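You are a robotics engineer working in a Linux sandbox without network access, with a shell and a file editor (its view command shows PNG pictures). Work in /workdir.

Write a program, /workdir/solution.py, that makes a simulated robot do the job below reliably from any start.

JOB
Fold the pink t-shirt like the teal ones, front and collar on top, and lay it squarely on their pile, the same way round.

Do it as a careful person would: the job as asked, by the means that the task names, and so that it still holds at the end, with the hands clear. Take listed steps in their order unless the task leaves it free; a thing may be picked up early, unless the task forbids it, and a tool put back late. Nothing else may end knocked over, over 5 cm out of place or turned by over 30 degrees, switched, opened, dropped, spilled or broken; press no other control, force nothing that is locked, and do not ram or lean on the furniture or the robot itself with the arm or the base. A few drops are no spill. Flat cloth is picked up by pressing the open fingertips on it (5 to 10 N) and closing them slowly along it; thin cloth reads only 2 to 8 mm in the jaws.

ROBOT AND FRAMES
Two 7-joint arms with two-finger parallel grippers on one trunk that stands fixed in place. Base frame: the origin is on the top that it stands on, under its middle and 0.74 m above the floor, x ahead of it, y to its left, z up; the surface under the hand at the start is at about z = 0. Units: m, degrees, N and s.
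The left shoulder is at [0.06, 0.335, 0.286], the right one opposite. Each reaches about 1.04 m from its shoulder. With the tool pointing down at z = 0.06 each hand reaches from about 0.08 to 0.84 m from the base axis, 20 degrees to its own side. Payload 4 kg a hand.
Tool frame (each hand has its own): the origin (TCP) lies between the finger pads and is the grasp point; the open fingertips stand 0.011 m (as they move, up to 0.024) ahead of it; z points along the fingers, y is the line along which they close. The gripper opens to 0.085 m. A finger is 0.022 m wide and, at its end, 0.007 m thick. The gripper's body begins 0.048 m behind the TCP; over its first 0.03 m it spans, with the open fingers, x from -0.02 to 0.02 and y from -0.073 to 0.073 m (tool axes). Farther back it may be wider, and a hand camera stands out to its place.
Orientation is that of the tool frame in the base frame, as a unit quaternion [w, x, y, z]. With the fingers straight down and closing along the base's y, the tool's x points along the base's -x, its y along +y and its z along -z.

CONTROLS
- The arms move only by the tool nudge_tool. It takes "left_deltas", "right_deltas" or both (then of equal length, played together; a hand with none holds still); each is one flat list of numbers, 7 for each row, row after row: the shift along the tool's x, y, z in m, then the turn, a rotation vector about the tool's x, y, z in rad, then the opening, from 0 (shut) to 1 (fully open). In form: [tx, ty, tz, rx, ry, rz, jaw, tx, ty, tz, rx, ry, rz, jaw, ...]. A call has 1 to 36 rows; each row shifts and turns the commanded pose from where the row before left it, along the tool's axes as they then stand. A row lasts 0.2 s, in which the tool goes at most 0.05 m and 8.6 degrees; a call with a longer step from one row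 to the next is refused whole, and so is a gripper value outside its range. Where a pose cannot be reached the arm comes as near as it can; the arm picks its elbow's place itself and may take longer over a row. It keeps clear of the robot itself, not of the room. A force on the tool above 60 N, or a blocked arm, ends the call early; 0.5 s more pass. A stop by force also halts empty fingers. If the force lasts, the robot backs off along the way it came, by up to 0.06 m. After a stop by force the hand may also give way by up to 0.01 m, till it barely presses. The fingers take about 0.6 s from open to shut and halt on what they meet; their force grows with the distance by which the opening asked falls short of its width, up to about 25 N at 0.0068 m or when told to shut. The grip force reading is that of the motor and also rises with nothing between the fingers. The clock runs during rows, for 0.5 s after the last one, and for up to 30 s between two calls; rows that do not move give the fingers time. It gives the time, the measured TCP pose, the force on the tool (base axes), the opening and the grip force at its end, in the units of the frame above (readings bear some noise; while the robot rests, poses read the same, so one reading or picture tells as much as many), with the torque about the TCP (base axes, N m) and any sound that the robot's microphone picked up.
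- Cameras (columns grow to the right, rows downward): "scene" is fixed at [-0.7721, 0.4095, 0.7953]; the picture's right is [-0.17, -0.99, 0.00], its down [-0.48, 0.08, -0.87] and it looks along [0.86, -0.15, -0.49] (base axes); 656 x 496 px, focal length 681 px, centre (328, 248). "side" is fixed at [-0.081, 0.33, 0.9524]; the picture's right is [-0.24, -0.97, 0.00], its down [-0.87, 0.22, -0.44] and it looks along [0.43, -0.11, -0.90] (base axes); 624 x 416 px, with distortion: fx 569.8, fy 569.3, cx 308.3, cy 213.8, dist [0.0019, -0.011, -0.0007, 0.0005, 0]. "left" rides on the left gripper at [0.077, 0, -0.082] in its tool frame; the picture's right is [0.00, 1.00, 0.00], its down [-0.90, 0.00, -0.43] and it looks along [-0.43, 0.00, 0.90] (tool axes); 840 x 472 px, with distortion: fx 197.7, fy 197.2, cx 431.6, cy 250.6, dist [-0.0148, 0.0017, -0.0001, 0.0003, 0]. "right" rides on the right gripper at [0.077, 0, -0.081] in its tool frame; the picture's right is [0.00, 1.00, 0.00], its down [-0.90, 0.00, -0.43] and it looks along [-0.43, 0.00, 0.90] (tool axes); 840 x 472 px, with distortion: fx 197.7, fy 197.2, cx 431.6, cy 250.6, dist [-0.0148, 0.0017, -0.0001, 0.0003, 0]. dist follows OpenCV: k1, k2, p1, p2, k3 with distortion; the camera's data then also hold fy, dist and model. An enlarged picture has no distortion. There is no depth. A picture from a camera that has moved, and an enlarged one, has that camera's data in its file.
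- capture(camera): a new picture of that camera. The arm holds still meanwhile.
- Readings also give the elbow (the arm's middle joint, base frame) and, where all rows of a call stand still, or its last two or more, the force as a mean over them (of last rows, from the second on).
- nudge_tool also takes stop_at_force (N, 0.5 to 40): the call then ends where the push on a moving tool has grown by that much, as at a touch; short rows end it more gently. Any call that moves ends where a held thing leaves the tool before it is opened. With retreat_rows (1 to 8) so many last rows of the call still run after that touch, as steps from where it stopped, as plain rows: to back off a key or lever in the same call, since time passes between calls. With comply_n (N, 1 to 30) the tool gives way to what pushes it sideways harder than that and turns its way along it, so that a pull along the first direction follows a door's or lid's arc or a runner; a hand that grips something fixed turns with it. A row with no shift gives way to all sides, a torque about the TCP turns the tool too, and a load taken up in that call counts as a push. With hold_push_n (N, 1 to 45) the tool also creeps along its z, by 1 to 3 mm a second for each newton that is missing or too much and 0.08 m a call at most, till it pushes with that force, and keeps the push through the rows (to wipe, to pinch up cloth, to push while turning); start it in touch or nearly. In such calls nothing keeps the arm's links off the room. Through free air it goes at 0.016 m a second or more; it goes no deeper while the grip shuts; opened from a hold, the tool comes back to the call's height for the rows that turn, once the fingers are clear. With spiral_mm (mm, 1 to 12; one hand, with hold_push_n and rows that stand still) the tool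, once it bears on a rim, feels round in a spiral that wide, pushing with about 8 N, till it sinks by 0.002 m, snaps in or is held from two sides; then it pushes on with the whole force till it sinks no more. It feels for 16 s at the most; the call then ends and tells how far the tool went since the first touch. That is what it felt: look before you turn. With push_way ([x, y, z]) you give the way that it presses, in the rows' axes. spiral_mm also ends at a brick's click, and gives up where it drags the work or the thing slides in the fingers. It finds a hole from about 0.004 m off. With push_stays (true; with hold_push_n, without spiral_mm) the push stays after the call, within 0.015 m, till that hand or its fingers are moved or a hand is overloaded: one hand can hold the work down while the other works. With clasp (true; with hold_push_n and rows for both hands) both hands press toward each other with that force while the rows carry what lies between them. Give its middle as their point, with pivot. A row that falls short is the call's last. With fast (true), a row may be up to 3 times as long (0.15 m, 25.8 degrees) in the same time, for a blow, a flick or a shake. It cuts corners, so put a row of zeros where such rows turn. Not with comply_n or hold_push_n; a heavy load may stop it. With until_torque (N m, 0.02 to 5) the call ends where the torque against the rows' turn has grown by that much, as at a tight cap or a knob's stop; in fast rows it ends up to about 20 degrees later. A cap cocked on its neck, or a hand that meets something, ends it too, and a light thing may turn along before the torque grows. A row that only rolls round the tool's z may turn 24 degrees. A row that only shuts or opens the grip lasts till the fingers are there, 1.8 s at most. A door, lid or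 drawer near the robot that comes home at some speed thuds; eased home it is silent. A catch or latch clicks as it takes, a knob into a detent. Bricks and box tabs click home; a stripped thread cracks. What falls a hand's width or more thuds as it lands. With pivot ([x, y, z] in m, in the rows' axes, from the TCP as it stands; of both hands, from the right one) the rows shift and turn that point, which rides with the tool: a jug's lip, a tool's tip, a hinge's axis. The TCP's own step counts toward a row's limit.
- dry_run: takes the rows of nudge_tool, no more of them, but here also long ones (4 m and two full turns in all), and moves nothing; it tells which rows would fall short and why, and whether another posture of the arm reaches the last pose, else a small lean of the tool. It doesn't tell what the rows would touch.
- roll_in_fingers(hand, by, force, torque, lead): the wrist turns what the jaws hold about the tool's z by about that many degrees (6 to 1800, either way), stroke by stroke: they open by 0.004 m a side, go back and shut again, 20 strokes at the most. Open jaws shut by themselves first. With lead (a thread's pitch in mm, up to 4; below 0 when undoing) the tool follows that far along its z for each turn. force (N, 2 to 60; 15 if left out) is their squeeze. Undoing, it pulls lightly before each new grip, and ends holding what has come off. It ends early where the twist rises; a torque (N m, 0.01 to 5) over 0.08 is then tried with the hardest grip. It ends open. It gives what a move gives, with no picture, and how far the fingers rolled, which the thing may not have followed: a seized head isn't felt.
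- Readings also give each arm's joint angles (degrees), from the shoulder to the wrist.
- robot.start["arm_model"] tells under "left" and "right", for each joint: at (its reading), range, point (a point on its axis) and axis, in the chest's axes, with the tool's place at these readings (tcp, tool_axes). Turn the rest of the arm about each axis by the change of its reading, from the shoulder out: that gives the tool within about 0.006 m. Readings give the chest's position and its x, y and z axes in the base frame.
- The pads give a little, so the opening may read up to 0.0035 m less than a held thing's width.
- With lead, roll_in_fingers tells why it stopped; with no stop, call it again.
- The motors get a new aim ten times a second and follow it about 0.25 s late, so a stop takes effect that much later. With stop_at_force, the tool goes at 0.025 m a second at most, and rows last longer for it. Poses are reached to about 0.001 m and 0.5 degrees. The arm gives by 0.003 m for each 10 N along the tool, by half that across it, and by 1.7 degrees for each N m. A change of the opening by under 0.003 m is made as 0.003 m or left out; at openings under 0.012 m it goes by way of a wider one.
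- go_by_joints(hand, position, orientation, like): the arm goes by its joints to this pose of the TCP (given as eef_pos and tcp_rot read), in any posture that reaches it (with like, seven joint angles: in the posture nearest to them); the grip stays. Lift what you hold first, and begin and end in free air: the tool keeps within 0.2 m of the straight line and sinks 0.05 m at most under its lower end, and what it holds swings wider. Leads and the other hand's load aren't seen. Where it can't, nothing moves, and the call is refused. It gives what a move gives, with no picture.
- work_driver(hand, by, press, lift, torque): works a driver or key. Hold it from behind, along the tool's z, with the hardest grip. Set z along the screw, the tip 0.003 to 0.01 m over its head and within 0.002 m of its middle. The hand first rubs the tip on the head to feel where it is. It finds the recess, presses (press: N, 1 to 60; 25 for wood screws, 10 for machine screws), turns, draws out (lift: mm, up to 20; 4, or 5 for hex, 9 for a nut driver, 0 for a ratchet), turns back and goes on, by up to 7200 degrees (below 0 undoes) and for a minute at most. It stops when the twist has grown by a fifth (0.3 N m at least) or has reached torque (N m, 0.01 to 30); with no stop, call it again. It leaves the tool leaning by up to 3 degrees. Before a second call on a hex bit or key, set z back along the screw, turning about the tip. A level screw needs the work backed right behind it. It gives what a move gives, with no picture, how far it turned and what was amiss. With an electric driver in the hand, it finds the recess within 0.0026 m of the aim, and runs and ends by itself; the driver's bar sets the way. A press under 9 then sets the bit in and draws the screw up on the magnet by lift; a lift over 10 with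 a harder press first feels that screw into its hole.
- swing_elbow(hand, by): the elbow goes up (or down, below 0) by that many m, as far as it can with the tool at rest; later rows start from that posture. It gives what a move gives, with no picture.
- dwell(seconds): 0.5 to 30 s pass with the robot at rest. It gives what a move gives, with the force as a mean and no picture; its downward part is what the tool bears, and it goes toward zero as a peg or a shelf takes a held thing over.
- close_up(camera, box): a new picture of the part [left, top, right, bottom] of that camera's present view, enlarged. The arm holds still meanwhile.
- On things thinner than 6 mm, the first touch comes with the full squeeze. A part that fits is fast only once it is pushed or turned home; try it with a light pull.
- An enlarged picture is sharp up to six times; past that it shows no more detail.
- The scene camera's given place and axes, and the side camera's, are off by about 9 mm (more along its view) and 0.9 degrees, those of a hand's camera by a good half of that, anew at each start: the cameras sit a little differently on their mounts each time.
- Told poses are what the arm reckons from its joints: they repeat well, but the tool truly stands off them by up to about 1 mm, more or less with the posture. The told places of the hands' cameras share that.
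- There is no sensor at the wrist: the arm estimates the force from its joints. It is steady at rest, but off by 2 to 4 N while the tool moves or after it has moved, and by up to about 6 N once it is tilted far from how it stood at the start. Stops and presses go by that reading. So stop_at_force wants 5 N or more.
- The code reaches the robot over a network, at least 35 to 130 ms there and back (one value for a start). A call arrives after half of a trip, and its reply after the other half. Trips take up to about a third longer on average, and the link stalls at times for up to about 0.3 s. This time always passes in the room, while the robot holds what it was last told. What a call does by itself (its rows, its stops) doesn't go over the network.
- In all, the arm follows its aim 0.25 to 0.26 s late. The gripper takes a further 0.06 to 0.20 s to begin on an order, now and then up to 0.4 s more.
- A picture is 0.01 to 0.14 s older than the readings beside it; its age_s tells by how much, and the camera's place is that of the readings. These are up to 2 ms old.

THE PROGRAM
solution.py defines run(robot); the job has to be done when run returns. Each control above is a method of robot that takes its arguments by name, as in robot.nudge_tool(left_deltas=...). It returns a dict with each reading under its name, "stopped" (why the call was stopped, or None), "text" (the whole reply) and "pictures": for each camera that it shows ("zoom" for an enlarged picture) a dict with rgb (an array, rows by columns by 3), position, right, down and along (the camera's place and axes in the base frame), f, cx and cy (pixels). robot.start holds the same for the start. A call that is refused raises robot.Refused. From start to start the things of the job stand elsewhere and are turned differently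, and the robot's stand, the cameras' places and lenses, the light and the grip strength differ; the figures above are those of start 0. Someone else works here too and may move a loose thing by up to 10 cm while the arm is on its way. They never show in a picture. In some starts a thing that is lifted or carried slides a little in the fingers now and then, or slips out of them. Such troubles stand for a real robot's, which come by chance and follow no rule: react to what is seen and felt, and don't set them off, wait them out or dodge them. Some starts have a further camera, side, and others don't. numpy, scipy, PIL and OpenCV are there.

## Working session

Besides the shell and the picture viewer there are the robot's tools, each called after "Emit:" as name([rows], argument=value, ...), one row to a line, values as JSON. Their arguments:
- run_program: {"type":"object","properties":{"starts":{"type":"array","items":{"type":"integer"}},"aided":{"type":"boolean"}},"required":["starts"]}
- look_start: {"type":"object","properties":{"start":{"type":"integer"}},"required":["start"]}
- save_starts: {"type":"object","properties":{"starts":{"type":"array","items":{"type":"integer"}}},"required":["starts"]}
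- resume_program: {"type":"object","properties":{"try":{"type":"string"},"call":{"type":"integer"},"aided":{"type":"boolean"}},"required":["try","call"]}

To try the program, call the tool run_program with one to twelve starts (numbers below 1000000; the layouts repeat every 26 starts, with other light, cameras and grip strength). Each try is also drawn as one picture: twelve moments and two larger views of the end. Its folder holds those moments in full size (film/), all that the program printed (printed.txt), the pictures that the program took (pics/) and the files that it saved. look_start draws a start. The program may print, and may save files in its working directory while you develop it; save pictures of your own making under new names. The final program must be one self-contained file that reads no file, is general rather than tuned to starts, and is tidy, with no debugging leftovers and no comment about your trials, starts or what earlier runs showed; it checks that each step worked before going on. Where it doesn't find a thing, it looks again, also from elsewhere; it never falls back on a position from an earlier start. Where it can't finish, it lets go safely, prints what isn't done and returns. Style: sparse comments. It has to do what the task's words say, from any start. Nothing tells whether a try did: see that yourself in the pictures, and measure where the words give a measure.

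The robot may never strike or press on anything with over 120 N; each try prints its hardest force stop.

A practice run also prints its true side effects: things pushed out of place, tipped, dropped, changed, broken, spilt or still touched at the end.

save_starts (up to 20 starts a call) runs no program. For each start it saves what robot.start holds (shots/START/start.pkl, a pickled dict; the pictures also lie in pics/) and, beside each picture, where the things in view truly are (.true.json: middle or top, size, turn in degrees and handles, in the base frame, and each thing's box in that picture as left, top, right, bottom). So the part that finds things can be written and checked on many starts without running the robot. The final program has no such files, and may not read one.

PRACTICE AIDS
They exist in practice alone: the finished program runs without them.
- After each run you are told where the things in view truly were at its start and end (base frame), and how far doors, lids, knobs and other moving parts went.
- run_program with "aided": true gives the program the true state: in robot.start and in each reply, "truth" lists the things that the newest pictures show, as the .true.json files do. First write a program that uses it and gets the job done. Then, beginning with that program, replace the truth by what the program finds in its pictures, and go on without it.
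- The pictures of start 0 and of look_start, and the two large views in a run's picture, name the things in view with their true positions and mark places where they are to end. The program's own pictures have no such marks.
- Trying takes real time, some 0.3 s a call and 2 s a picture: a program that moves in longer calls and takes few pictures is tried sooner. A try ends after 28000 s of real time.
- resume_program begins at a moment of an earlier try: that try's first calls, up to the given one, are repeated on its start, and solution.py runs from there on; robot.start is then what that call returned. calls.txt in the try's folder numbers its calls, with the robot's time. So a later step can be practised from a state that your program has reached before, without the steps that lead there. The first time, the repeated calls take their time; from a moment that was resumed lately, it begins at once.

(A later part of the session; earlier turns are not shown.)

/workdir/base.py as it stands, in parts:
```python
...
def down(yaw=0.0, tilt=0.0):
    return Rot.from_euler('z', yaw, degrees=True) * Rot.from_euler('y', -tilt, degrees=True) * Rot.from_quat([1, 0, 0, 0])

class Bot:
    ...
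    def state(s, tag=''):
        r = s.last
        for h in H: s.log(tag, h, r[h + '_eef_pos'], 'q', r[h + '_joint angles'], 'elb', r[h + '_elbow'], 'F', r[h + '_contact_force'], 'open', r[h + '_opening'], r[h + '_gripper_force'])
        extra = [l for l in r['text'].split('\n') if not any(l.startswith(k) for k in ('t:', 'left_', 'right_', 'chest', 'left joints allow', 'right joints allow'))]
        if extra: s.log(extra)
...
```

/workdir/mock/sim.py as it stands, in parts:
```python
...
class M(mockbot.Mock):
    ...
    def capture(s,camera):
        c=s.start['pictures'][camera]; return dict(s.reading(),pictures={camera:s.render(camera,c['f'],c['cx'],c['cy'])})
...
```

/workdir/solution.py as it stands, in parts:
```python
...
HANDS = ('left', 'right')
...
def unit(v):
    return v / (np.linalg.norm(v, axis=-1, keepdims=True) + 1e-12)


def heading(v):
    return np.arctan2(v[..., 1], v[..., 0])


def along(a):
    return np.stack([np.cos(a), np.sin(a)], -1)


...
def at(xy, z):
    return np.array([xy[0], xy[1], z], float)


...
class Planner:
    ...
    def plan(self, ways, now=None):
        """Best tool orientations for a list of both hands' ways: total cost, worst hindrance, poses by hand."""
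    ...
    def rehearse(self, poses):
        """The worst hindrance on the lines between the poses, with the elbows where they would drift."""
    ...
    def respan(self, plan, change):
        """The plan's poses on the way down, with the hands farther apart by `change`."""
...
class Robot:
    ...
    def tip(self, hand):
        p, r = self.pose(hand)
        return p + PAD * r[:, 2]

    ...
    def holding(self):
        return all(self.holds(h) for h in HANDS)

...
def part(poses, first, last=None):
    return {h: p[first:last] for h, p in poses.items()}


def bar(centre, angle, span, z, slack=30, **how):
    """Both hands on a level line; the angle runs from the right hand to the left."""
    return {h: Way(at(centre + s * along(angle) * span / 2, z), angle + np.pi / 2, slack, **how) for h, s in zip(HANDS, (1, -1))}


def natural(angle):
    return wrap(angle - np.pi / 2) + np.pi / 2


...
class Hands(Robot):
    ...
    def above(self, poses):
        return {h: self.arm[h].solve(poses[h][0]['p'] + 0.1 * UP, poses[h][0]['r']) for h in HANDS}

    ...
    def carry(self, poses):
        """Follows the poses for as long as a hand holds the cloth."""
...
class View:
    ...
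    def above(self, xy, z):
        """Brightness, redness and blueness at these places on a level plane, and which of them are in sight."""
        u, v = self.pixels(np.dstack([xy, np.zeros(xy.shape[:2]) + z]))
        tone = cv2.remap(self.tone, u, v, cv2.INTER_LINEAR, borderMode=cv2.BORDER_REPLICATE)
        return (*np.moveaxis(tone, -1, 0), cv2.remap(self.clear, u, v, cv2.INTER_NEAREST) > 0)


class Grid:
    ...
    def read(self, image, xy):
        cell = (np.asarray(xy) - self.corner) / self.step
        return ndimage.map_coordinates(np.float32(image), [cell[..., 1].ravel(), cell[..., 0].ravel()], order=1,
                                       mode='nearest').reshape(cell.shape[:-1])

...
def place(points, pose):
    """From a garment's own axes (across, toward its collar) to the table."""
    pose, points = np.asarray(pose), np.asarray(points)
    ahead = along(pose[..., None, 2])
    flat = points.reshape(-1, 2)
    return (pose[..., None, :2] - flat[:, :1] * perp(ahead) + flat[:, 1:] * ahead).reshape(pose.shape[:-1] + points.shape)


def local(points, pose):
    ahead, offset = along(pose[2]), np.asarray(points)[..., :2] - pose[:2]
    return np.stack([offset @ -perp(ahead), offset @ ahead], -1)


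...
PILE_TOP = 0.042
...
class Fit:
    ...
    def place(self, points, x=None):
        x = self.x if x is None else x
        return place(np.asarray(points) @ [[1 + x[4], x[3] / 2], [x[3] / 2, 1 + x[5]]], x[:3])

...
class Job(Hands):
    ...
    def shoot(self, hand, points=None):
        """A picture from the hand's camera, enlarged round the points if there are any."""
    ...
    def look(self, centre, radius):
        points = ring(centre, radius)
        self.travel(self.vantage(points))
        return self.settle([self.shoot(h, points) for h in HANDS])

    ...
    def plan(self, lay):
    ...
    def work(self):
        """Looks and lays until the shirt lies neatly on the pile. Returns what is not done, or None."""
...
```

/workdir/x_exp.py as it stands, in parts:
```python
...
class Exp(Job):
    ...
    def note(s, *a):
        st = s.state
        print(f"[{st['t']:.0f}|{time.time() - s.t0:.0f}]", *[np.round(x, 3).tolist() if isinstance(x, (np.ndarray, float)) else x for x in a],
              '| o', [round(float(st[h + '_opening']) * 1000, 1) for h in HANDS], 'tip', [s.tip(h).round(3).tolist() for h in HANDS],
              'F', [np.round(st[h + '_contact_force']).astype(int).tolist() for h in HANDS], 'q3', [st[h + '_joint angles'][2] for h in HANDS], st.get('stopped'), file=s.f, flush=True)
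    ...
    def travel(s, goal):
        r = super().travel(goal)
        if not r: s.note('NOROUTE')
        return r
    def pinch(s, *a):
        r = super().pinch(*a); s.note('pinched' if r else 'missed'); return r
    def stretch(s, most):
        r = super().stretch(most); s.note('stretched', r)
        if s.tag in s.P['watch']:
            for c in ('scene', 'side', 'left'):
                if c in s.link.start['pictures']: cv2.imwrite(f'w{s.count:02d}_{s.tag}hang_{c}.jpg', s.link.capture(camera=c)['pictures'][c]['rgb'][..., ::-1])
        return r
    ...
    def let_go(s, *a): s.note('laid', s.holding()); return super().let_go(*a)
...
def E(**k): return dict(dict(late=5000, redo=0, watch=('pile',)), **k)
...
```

View /workdir/tmp/m.jpg

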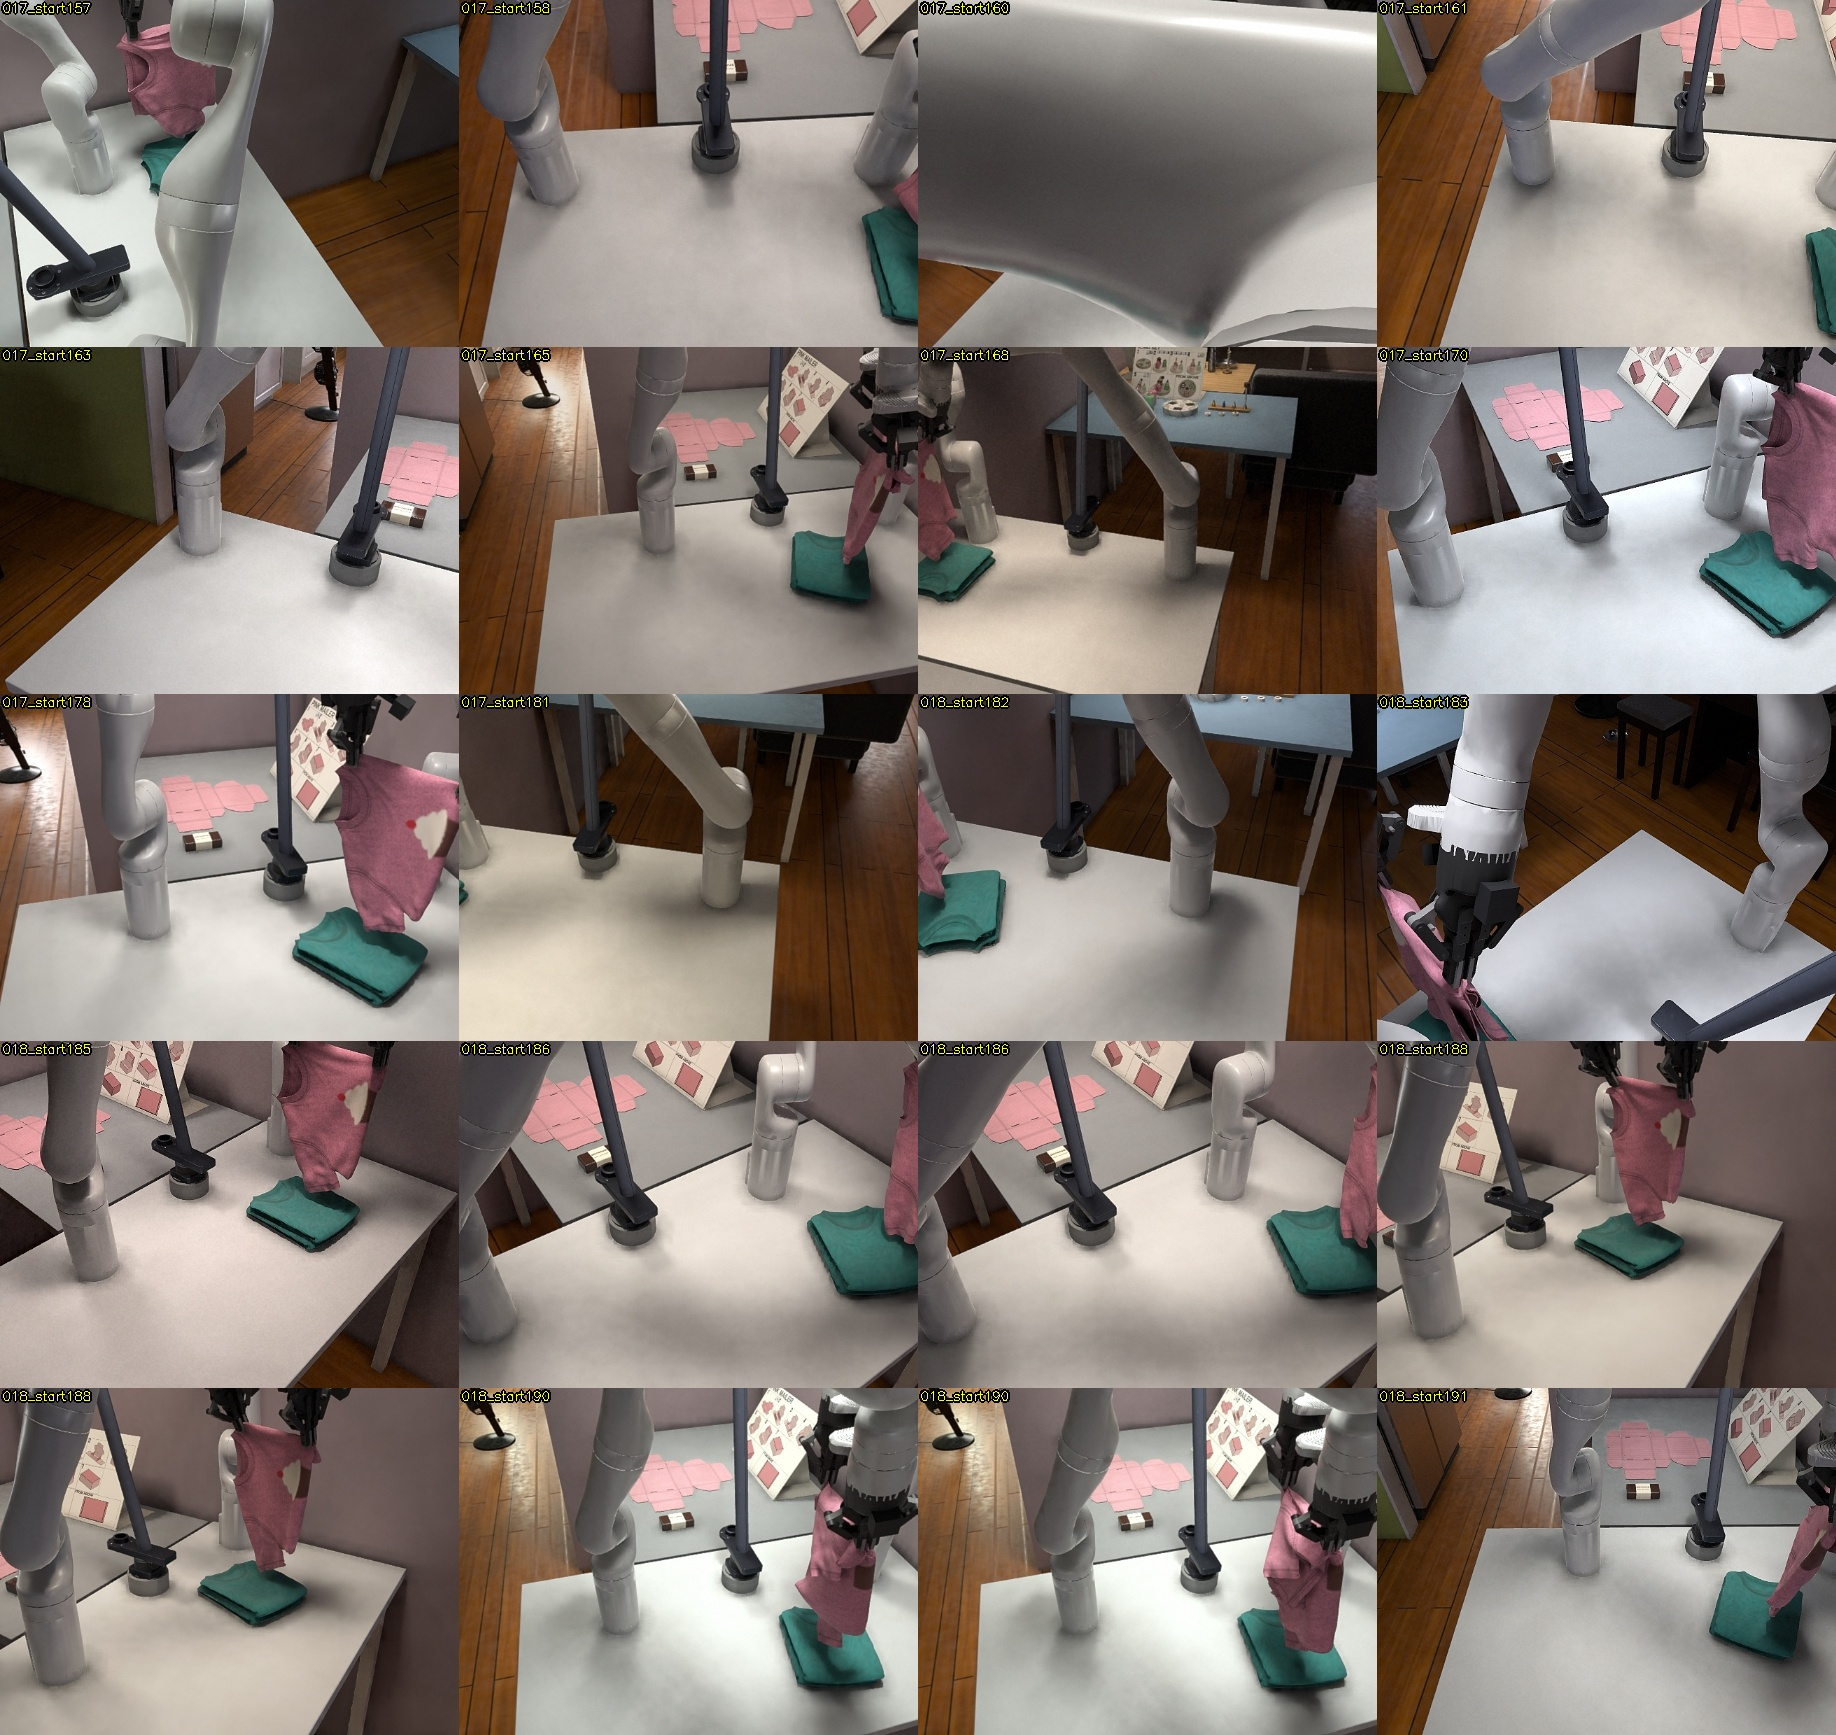

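```bash
cd /workdir; for r in 008 009 010 011 012 013 014 015 016 017 018; do f=$(ls -d runs/${r}_start* | head -1); echo "== $r $(ls -d runs/${r}_start* | wc -l)"; grep -n -i "way = \[\|WAY =\|def stack\|PILE_WAY\|VARIANTS = \|def E(" $f/solution.py | cut -c1-420; done; ls tmp | head -100
```

```text
== 008 1
== 009 12
702:VARIANTS = {1: ('cs3', ['hem'], 'u', 0.8, 0.02, 0.035, 'z'), 2: ('cs3', ['hem'], 'v', 0.8, 0.01, 0.035, 'z'), 4: ('cs3', ['hem', 'sh'], 'u', 0.6, 0.02, 0.025, 'c'),
== 010 1
702:VARIANTS = {1: ('cs3', ['hem'], 'u', 0.8, 0.02, 0.035, 'z'), 2: ('cs3', ['hem'], 'v', 0.8, 0.01, 0.035, 'z'), 4: ('cs3', ['hem', 'sh'], 'u', 0.6, 0.02, 0.025, 'c'),
== 011 12
704:VARIANTS = {1: ('cs3', ['hem'], 'u', 0.8, 0.02, 0.035, 'z'), 2: ('cs3', ['side'], 'v', 0.8, 0.01, 0.035, 'z'), 4: ('cs3', ['side', 'sh'], 'u', 0.6, 0.02, 0.025, 'c'),
== 012 1
1232:            way = [(p.get('from', 0.14), PILE_TOP + hang + 0.025), (p.get('from', 0.14), PILE_TOP + hang - p.get('dip', 0.035)), (0.085, PILE_TOP + hang - p.get('dip', 0.035) - 0.015), (end + 0.05, PILE_TOP + 0.055), (end, PILE_TOP + 0.016)]
1276:def E(**k): return k
1277:VARIANTS = {
1309:                    way = [(-0.04, 0.06), (-p['back'] * 0.8, p['up']), (-p['back'], p['up'] + 0.005), (-p['back'] + 0.05, p['up'] - 0.02), (-0.08, 0.062), (-0.015, 0.012)]
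== 013 12
1240:            way = [(p.get('from', 0.14), PILE_TOP + hang + 0.025), (p.get('from', 0.14), PILE_TOP + hang - p.get('dip', 0.035)), (0.085, PILE_TOP + hang - p.get('dip', 0.035) - 0.015), (end + 0.05, PILE_TOP + 0.055), (end, PILE_TOP + 0.016)]
1284:def E(**k): return k
1285:VARIANTS = {
1317:                    way = [(-0.04, 0.06), (-p['back'] * 0.8, p['up']), (-p['back'], p['up'] + 0.005), (-p['back'] + 0.05, p['up'] - 0.02), (-0.08, 0.062), (-0.015, 0.012)]
== 014 12
1218:    def stackings(self, grips, side, length):
1223:        way = [(P['land'], hang + 0.03), (P['xr'] + 0.02, P['hr'] + 0.018), (P['xr'], P['hr']), (P['xr'] + 0.05, P['hr'] - 0.012),
1234:    def stack(self, half):
1298:def E(**k): return dict(dict(crease=0.0, sweep=0.012, width=0.035, end=0.0, land=-0.02, xr=-0.19, hr=0.155), **k)
1299:VARIANTS = {
== 015 12
175:Way = namedtuple('Way', 'p jaws slack level speed', defaults=(False, 0.04))
1323:    def stackings(self, grips, side, length):
1327:        way = [(P['land'], end + 0.27), (P['xr'] + 0.02, P['hr'] + 0.018), (P['xr'], P['hr']), (P['xr'] + 0.05, P['hr'] - 0.012),
1337:    def stack(self, half):
1436:def E(**k): return dict(dict(sweep=0.008, land=-0.02, xr=-0.19, hr=0.15, late=3600), **k)
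1437:VARIANTS = {}
== 016 12
179:Way = namedtuple('Way', 'p jaws slack level speed', defaults=(False, 0.04))
1344:    def stackings(self, grips, side, length):
1349:        way = [(P['land'], end + 0.27), (P['xr'] + 0.02, P['hr'] + 0.018), (P['xr'], P['hr']), (P['xr'] + 0.05, P['hr'] - 0.012),
1359:    def stack(self, half):
1456:def E(**k): return dict(dict(sweep=0.008, land=-0.02, xr=-0.19, hr=0.15, late=3000, crease=0.007, width=0.035), **k)
1457:VARIANTS = {**{n: E(crease=0.004) for n in (142, 155, 138, 146)}, **{n: E(width=0.048) for n in (148, 133, 152, 140)}}
== 017 12
179:Way = namedtuple('Way', 'p jaws slack level speed', defaults=(False, 0.04))
1352:    def stackings(self, grips, side, length):
1357:        way = [(P['land'], end + 0.27), (P['xr'] + 0.02, P['hr'] + 0.018), (P['xr'], P['hr']), (P['xr'] + 0.05, P['hr'] - 0.012),
1367:    def stack(self, half):
1465:def E(**k): return dict(dict(sweep=0.008, land=-0.02, xr=-0.19, hr=0.15, late=2500, crease=0.01, width=0.048, least=0.003), **k)
1466:VARIANTS = {n: E(width=0.058) for n in range(157, 200, 2)}
== 018 12
179:Way = namedtuple('Way', 'p jaws slack level speed', defaults=(False, 0.04))
1360:    def stackings(self, grips, side, length):
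1364:        way = [(0.049, 0.337), (-0.101, 0.168), (-0.121, 0.15), (-0.071, 0.138), (-0.001, 0.068), (0.069, 0.02)]
1373:    def stack(self, half):
1422:            leeway = min(1, 0.625 + 0.125 * self.history.count('pile'))
1477:def E(**k): return dict(dict(late=5500, redo=1), **k)
1478:VARIANTS = {}
D011.pkl
a.txt
an1.py
an2.py
an3.py
b.txt
balls.py
big.py
c1.py
c2.py
c3.py
c_sight_old.py
cal.py
cal2.py
col.py
d1.py
d2.py
e1.py
fin.py
fin2.py
fin3.py
final_019.py
final_020.py
firsts.pkl
g.jpg
grid.py
h1.py
h2.py
h3.py
hang.py
heap.py
hf.py
lay.py
lib.py
looks.pkl
m.jpg
m1.jpg
m2.jpg
m230.jpg
m_right0.jpg
m_right1.jpg
m_scene0.jpg
m_scene1.jpg
m_side0.jpg
m_side1.jpg
mk
mkx.py
mkx2.py
mont.py
ortho.py
p1.py
pm.py
replay.py
ridge.npy
s19.txt
s20.txt
sd.py
sd_019_start208_237.png
sd_019_start209_088.png
sd_019_start210_086.png
sd_019_start210_195.png
sd_019_start211_119.png
sd_019_start212_088.png
sd_019_start213_087.png
sd_019_start214_090.png
sd_019_start215_086.png
sd_019_start216_091.png
sd_019_start218_115.png
sd_019_start219_085.png
sd_020_start220_091.png
sd_020_start221_088.png
sd_020_start222_085.png
sd_020_start222_182.png
sd_020_start223_142.png
sd_020_start224_145.png
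sd_020_start225_088.png
sd_020_start226_085.png
sd_020_start227_132.png
sd_020_start228_166.png
sd_020_start229_086.png
sd_020_start230_115.png
sd_020_start230_403.png
sd_020_start243_091.png
sides.py
src_013
src_014
src_015
src_016
src_017
src_018
story.py
sub.py
t1.py
t11.py
t12.py
t12b.py
t13.py
t13b.py
t2.py
t3.py
```

```bash
cd /workdir; f=$(ls -d runs/014_start* | head -1); sed -n '1218,1232p;1298,1315p' $f/solution.py | cut -c1-250; grep -n "class \|def " mock/sim.py | head -50
```

```text
    def stackings(self, grips, side, length):
        """Ways to lay the halved shirt, held along one side fold, on the pile: the far flap goes down first, outside
        down; the middle comes back over it and draws the near flap under."""
        P, span = self.P, dist(*grips)
        hang, end = FOLD + 0.24 - P['width'] / 2, FOLD - P['width'] / 2 + P['end']
        way = [(P['land'], hang + 0.03), (P['xr'] + 0.02, P['hr'] + 0.018), (P['xr'], P['hr']), (P['xr'] + 0.05, P['hr'] - 0.012),
               (-0.07, 0.068), (0, 0.02)]
        middle = 0.012 + span / 2 - length / 2
        for k in (1, -1):
            angle = natural(self.pile[2] + np.pi * (k > 0))
            cost = crooked(angle) + crooked(heading(np.subtract(*grips[::k])))
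            spots = [place([side * (end + q), middle], self.pile) for q, _ in way]
            steps = lift_steps(grips[::k], spots[0], angle, span, PILE_TOP + way[0][1], rise=0.24, slack=15)
            label = len(steps), np.r_[spots[-1], self.pile[2] - side * np.pi / 2], cost
            yield cost, steps + [bar(spot, angle, span, PILE_TOP + z, 15, speed=0.025) for spot, (_, z) in zip(spots, way)], label
def E(**k): return dict(dict(crease=0.0, sweep=0.012, width=0.035, end=0.0, land=-0.02, xr=-0.19, hr=0.155), **k)
VARIANTS = {
    0: E(), 1: E(crease=-0.007), 2: E(crease=0.007), 3: E(crease=-0.013), 4: E(land=-0.04), 5: E(crease=0.007, land=0.0),
    7: E(crease=-0.007, xr=-0.17), 9: E(crease=0.003, width=0.028), 10: E(crease=0.003, land=-0.04, xr=-0.21), 11: E(crease=0.0, width=0.045),
    12: E(crease=-0.003, land=-0.03), 16: E(crease=0.005, sweep=0.0, hr=0.14),
}

def run(robot):
    n = int(os.getcwd().split('start')[-1]); s = Exp(robot, VARIANTS.get(n % 26, E()))
    if not s.survey(): print('no survey'); return
    s.work(); print('done', round(time.time() - s.t0))
6:class M(mockbot.Mock):
7:    def __init__(s,n):
12:    def moved(s,jaws,o):
14:    def render(s,h,f,cx,cy):
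22:    def capture(s,camera):
24:    def close_up(s,camera,box):
28:def effect(job,lay,pose,before):
39:def p2(job,lay,plan):
55:def l2(job,*a,**k): job.mock_end={h:job.tip(h) for h in S.HANDS}; return let_go(job,*a,**k)
```

```bash
cd /workdir; cp -r src tmp/src_020; python3 - <<'EOF'
s=open('x_exp.py').read()
head=s[:s.index('def E(**k)')]
tail='''
BACK = [(-0.075, 0.138), (-0.001, 0.068), (0.069, 0.02)]
PATHS = dict(A=[(0.049, 0.337), (-0.101, 0.168), (-0.121, 0.15)] + BACK,
             B=[(0.07, 0.337), (-0.015, 0.227), (-0.10, 0.165), (-0.167, 0.15)] + BACK,
             C=[(0.07, 0.337), (-0.015, 0.227), (-0.10, 0.15), (-0.181, 0.132)] + BACK,
             D=[(0.07, 0.337), (-0.02, 0.227), (-0.10, 0.175), (-0.148, 0.165)] + BACK,
             F=[(0.049, 0.337), (-0.101, 0.168), (-0.16, 0.11), (-0.12, 0.13)] + BACK,
             G=[(0.06, 0.337), (-0.055, 0.227), (-0.145, 0.15)] + BACK)

class Far(Exp):
    def dump(s, name, side):
        import pickle
        views = [s.shoot(h) for h in HANDS]
        pickle.dump(dict(views=[dict(hand=v.hand, jpg=cv2.imencode('.jpg', v.rgb[..., ::-1], [cv2.IMWRITE_JPEG_QUALITY, 95])[1], told=v.told, k=v.k, lens=v.lens,
                    clear=np.packbits(v.clear), error=s.errors[v.hand]) for v in views], edges=s.edges, pile=s.pile, side=side, t=s.state['t'],
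                    tips={h: s.tip(h) for h in HANDS}), open(f'far_{name}.pkl', 'wb'))
        cv2.imwrite(f'far_{name}_scene.jpg', s.link.capture(camera='scene')['pictures']['scene']['rgb'][..., ::-1])
    def perform(s, lay, plan):
        if lay.name != 'pile': return super().perform(lay, plan)
        s.tag = 'pile'; poses, count = plan.poses, len(plan.lift); s.path = poses
        s.travel(s.above(poses))
        grips = {h: way.p[:2] for h, way in plan.lift[0].items()}
        if not s.pinch(poses, lay.width, lay.thick, {h: 0.007 * unit(lay.inside - p) for h, p in grips.items()}, {h: lay.least(p) for h, p in grips.items()}):
            s.let_go(); return False
        if not s.carry(part(poses, 1, count)): raise TimeoutError
        span = s.stretch(lay.span + lay.spare)
        end = local(plan.end[:2], s.pile); side = np.sign(end[0]); angle = heading(plan.down[0]['left'].p - plan.down[0]['right'].p)
        top = {h: p[0] for h, p in s.planner.respan(plan, span - lay.span).items()}
        for k, name in enumerate(s.P['order']):
            last = k == len(s.P['order']) - 1
            steps = [bar(place([side * a, end[1]], s.pile), natural(angle), span, PILE_TOP + z, 15, speed=0.025) for a, z in PATHS[name]]
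            cost, worst, P = s.planner.plan(steps, top)
            worst = max(worst, s.planner.rehearse({h: [top[h]] + P[h] for h in HANDS}))
            s.note('path', name, cost, worst)
            if worst > 7 and not last: continue
            if not s.carry(P) or not s.holding(): break
            s.dump(f'{k}{name}', side)
            if not last:
                s.carry({h: [dict(p, speed=0.045) for p in P[h][-2:-4:-1] + [top[h]]] for h in HANDS})
        s.released = np.array([s.tip(h)[:2] for h in HANDS]); s.spot = s.pile[:2]
        s.let_go(at(along(plan.end[2]), 0) * lay.sweep, lay.width)
        s.look(s.pile, 0.2)
        raise TimeoutError

def run(robot):
    n = int(os.getcwd().split('start')[-1]); names = list(PATHS); k = {220: 0, 221: 1, 222: 2, 225: 3, 226: 4, 229: 5, 243: 0, 209: 1, 210: 2, 213: 3, 214: 4, 215: 5}.get(n, 0)
    order = names[k:] + names[:k]
    s = Far(robot, dict(late=2000, watch=(), order=order + ['BCDG'[n % 4]]))
    try: r = s.work()
    except TimeoutError: r = 'late'
    s.note('result', r); print('done', r, s.history, round(time.time() - s.t0))
'''
open('x_far.py','w').write(head+tail)
EOF
cat src/[a-d]_*.py x_far.py > solution.py; cat mock/sim.py
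```

```text
"""Runs solution.py against the kinematic mock with drawn pictures and scripted cloth."""
import sys,os,pickle,time; sys.path[:0]=['/workdir','/workdir/mock']
import numpy as np, cv2, mockbot, solution as S
cv2.setNumThreads(1)
W,X=pickle.load(open('/workdir/mock/world.pkl','rb')); NOISE=S.blur(np.random.default_rng(1).normal(size=(600,600)),1.5)
class M(mockbot.Mock):
    def __init__(s,n):
        super().__init__(n); s.w=W[n%26]; s.cloth=1; s.face=int(os.environ.get('FACE',1)); s.shirt=('heap',s.w['heap'],1,0.01); s.mount={}
        for h in S.HANDS:
            p,R=s.arm[h].fk(s.q[h])[:2]; c=s.start['pictures'][h]; s.mount[h]=R.T@(c['position']-p),R.T@np.array([c['right'],c['down'],c['along']]).T
        s.start['pictures']={h:s.start['pictures'][h] for h in S.HANDS}
    def moved(s,jaws,o):
        for h,j in jaws.items(): s.open[h]=max(j*0.085,0.004)
    def render(s,h,f,cx,cy):
        p,R=s.arm[h].fk(s.q[h])[:2]; eye=p+R@s.mount[h][0]; A=R@s.mount[h][1]; u,v=np.meshgrid(np.arange(840),np.arange(472))
        d=np.dstack([(u-cx)/f,(v-cy)/f,u*0+1])@A.T; hit=lambda z:eye[:2]+d[...,:2]*((z-eye[2])/np.minimum(d[...,2],-1e-3))[...,None]
        xy=hit(0); im=np.zeros((472,840,3))+[90,45,15]; im[xy@s.w['wall'][0]>s.w['wall'][1]]=[130,108,108]; im[S.margin(s.w['edges'],xy)>0]=170
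        im*=(1+0.2*cv2.remap(NOISE,*np.float32((xy[...,0]*300+300,xy[...,1]*300+300)),1))[...,None]
        for name,pose,m,z in sorted([('teal',s.w['pile'],1,0.012),('teal',s.w['pile'],1,0.024),('teal',s.w['pile'],1,0.036),s.shirt],key=lambda t:t[3]):
            l=np.float32((S.local(hit(z),pose)*[m,1]+0.45)*1000); k=cv2.remap(np.uint8(X[name][1]),l[...,0],l[...,1],0)>0; im[k]=cv2.remap(X[name][0],l[...,0],l[...,1],1)[k]
        return dict(rgb=np.uint8(im.clip(0,255)),position=eye.tolist(),right=A[:,0].tolist(),down=A[:,1].tolist(),along=A[:,2].tolist(),f=f,cx=cx,cy=cy)
    def capture(s,camera):
        c=s.start['pictures'][camera]; return dict(s.reading(),pictures={camera:s.render(camera,c['f'],c['cx'],c['cy'])})
    def close_up(s,camera,box):
        assert 0<=box[0]<box[2]<=840 and 0<=box[1]<box[3]<=472 and all(type(b) is int for b in box)
        c=s.start['pictures'][camera]; k=min(840/(box[2]-box[0]),472/(box[3]-box[1]))
        return dict(s.reading(),pictures={'zoom':s.render(camera,c['f']*k,420+(c['cx']-(box[0]+box[2])/2)*k,236+(c['cy']-(box[1]+box[3])/2)*k)})
def effect(job,lay,pose,before):
    m=job.link; name,old,mir,z=m.shirt; tips=np.array([job.mock_end[h][:2] for h in S.HANDS]); grips=np.array([before[h][:2] for h in S.HANDS])
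    if lay.name=='ends': m.shirt=('cuffs' if m.face else 'cuffsback',pose,1,0.006); return
    if 'pile' in lay.name: m.shirt=('folded',m.w['pile'],1,0.056); return
    if lay.name=='half': m.shirt=('halved',np.r_[S.place([0,0.0175],pose),pose[2]+np.pi],1,0.006); return
    lay.start=S.frame(lay.grips,lay.inside); flip=np.sign(S.local(grips[0],lay.start)[0])!=np.sign(S.local(tips[0],pose)[0])
    if 'cuffs' in name: old=np.r_[S.place([0,-0.09],old),old[2]]
    pts=S.local(S.place(np.array([[0,0],[0,1.]]),old),lay.start)
    a,b=S.place(pts*[-1 if flip else 1,1]+[0,lay.width/2],pose); front=(name in('flat','cuffs'))!=flip
    m.shirt=('flat' if front else 'back',np.r_[a,S.heading(b-a)],1,0.004)
perform,let_go=S.Job.perform,S.Job.let_go
def p2(job,lay,plan):
    ok=perform(job,lay,plan)
    if ok: effect(job,lay,plan.end,{h:plan[2][h][0]['p'] for h in S.HANDS})
    m=job.link; g=S.Grid((0.25,0),0.7,0.004); im=np.zeros(g.xy.shape[:2]+(3,),np.uint8)+60; im[g.xy@m.w['wall'][0]>m.w['wall'][1]]=(90,90,140); im[S.margin(m.w['edges'],g.xy)>0]=200
    im[g.draw(S.place(S.FOLDED,m.w['pile']))]=(120,130,20); l=np.float32((S.local(g.xy,m.shirt[1])+0.45)*1000); k=cv2.remap(np.uint8(X[m.shirt[0]][1]),l[...,0],l[...,1],0)>0; im[k]=cv2.remap(X[m.shirt[0]][0],l[...,0],l[...,1],1)[k][:,::-1]
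    for c,r in (((0.06,0.335),0.047),((0.06,-0.335),0.047),((0.01,0),0.05)): im[S.dist(g.xy,c)<r]=255
    for h,c in zip(S.HANDS,((0,0,255),(255,0,0))):
        P=np.int32((np.array([x['p'][:2]+S.PAD*x['r'][:2,2] for x in plan[2][h]])-g.corner)/g.step); cv2.polylines(im,[P],False,c); cv2.circle(im,tuple(map(int,P[0])),3,c)
    im=np.ascontiguousarray(np.swapaxes(im,0,1)[::-1,::-1])[60:290]; cv2.putText(im,f'{os.getcwd().split("start")[-1]} {lay.name} {plan[1]:.1f}',(2,14),0,.5,(0,255,255)); cv2.imwrite(f'p{job.count:02d}.png',im)
    if plan[1]>4 and os.environ.get('DBG'):
        poses=plan[2]; P=job.planner; rows=S.lines({h:(poses[h][0]['p'],poses[h][0]['r']) for h in S.HANDS},poses,pace=0.06,swing=0.25); B=[]; np.set_printoptions(linewidth=200,suppress=True)
        for h in S.HANDS:
            q=P.arm[h].solve(*(np.array(x) for x in zip(*rows[h]))); a=P.arm[h].drift(rows[h],poses[h][0]['q']); e=P.arm[h].links(a)[2]; c,b=P.hindrance(h,a,.3); B.append(b); k=c.argmax()
            print(lay.name,h,c.round(0).astype(int),'worst',np.degrees(a[k]).round(),'usual',np.degrees(q[k]).round(),'elbow',e[k].round(2),'p',rows[h][k][0].round(2),'strain',P.arm[h].strain(a[k],.3).round(1))
        print('gap',(S.gap(B[0],S.RADII,B[1],S.RADII)*1000).astype(int))
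    return ok
def l2(job,*a,**k): job.mock_end={h:job.tip(h) for h in S.HANDS}; return let_go(job,*a,**k)
S.Job.perform,S.Job.let_go=p2,l2
if __name__=='__main__':
  for n in map(int,sys.argv[1:]):
    d=f'/workdir/tmp/mk/start{n}'; os.system(f'rm -rf {d}; mkdir -p {d}'); os.chdir(d); m=M(n); t=time.time(); S.run(m)
    print(n,'robot',round(m.t),'real',round(time.time()-t),' '.join((lambda w:f'{w[1]}:{float(w[3]):.0f}/{float(w[4]):.1f}' if w[2]=='plan' else '('+' '.join(w[1:4])+')')(l.split()) for l in open('log.txt') if ' plan ' in l or 'SHORT' in l or 'NOROUTE' in l or 'REFUSED' in l or 'result' in l or ' option ' in l and (l.split()[3]=='None' or float(l.split()[3])>6)),flush=True)
```

```bash
cd /workdir; sed -i "s/        cv2.imwrite(f'far_{name}_scene.jpg'/        if 'scene' in s.link.start['pictures']: cv2.imwrite(f'far_{name}_scene.jpg'/" x_far.py; cat src/[a-d]_*.py x_far.py > solution.py; export OMP_NUM_THREADS=1; python3 mock/sim.py 12 13 14 17 18 21 > tmp/a.txt 2>&1 & python3 mock/sim.py 9 1 2 5 6 7 > tmp/b.txt 2>&1; wait; cat tmp/a.txt tmp/b.txt | cut -c1-200; for n in 12 13 14 17 18 21 9 1 2 5 6 7; do echo $n $(grep ' path ' tmp/mk/start$n/log.txt | awk '{printf "%s:%.1f ", $3,$5}'); done
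```

```text
done late ['ends', 'hem', 'half'] 19
12 robot 224 real 19 ends:16/0.5 hem:9/0.0 half:7/0.0 (result late |)
done late ['ends', 'hem', 'half'] 18
13 robot 238 real 18 ends:9/0.0 hem:12/0.1 half:7/0.0 (result late |)
done late ['ends', 'hem', 'half'] 20
14 robot 238 real 20 ends:11/0.0 hem:19/0.1 half:8/0.1 (result late |)
done late ['ends', 'hem', 'half'] 20
17 robot 223 real 20 ends:9/0.0 hem:12/0.1 half:8/0.0 (result late |)
done late ['ends', 'hem', 'half'] 21
18 robot 222 real 21 ends:20/2.1 hem:23/0.0 half:11/0.2 (result late |)
MOCK: short right 0.0011 [ 70.  75.  -3.  -0. -15. 101. -50.] 217 [0.22 0.39 0.18]
done late ['ends', 'hem', 'half'] 17
21 robot 226 real 17 ends:9/0.0 hem:10/0.1 half:7/0.0 (result late |)
done late ['ends', 'hem', 'half'] 20
9 robot 222 real 20 ends:20/0.0 hem:33/0.1 half:11/0.3 (result late |)
done late ['ends', 'hem', 'half'] 18
1 robot 232 real 18 ends:11/0.0 hem:27/1.1 half:11/0.1 (result late |)
done late ['ends', 'hem', 'half'] 18
2 robot 222 real 18 ends:9/0.0 hem:10/0.1 half:7/0.0 (result late |)
done late ['ends', 'hem', 'half'] 19
5 robot 236 real 19 ends:9/0.0 hem:12/0.1 half:7/0.0 (result late |)
done late ['ends', 'hem', 'half'] 21
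6 robot 226 real 21 ends:21/0.8 hem:33/1.0 half:14/0.3 (result late |)
done late ['ends', 'hem', 'half'] 19
7 robot 228 real 19 ends:10/0.0 hem:11/1.7 half:6/0.0 (result late |)
12 A:0.5 B:0.4 C:0.3 D:0.4 F:0.5 G:0.3 B:0.4
13 A:0.2 B:0.7 C:0.7 D:0.2 F:0.2 G:0.2 C:0.7
14 A:0.0 B:0.1 C:0.1 D:0.1 F:0.0 G:0.0 D:0.1
17 A:0.1 B:0.1 C:0.1 D:0.1 F:0.1 G:0.1 C:0.1
18 A:0.1 B:0.7 C:2.4 D:0.2 F:0.3 G:1.2 D:0.2
21 A:0.4 B:0.2 C:0.2 D:0.2 F:0.4 G:0.2 C:0.2
9 A:0.4 B:0.8 C:0.8 D:0.8 F:0.4 G:0.7 C:0.8
1 A:0.0 B:0.0 C:0.0 D:0.0 F:0.1 G:0.5 C:0.0
2 A:0.1 B:0.5 C:0.1 D:0.0 F:1.0 G:0.8 D:0.0
5 A:0.1 B:0.1 C:0.1 D:0.1 F:0.1 G:0.1 C:0.1
6 A:1.5 B:2.3 C:2.3 D:2.3 F:1.5 G:1.9 D:2.3
7 A:0.2 B:0.2 C:2.1 D:0.3 F:0.1 G:0.1 G:0.1
```

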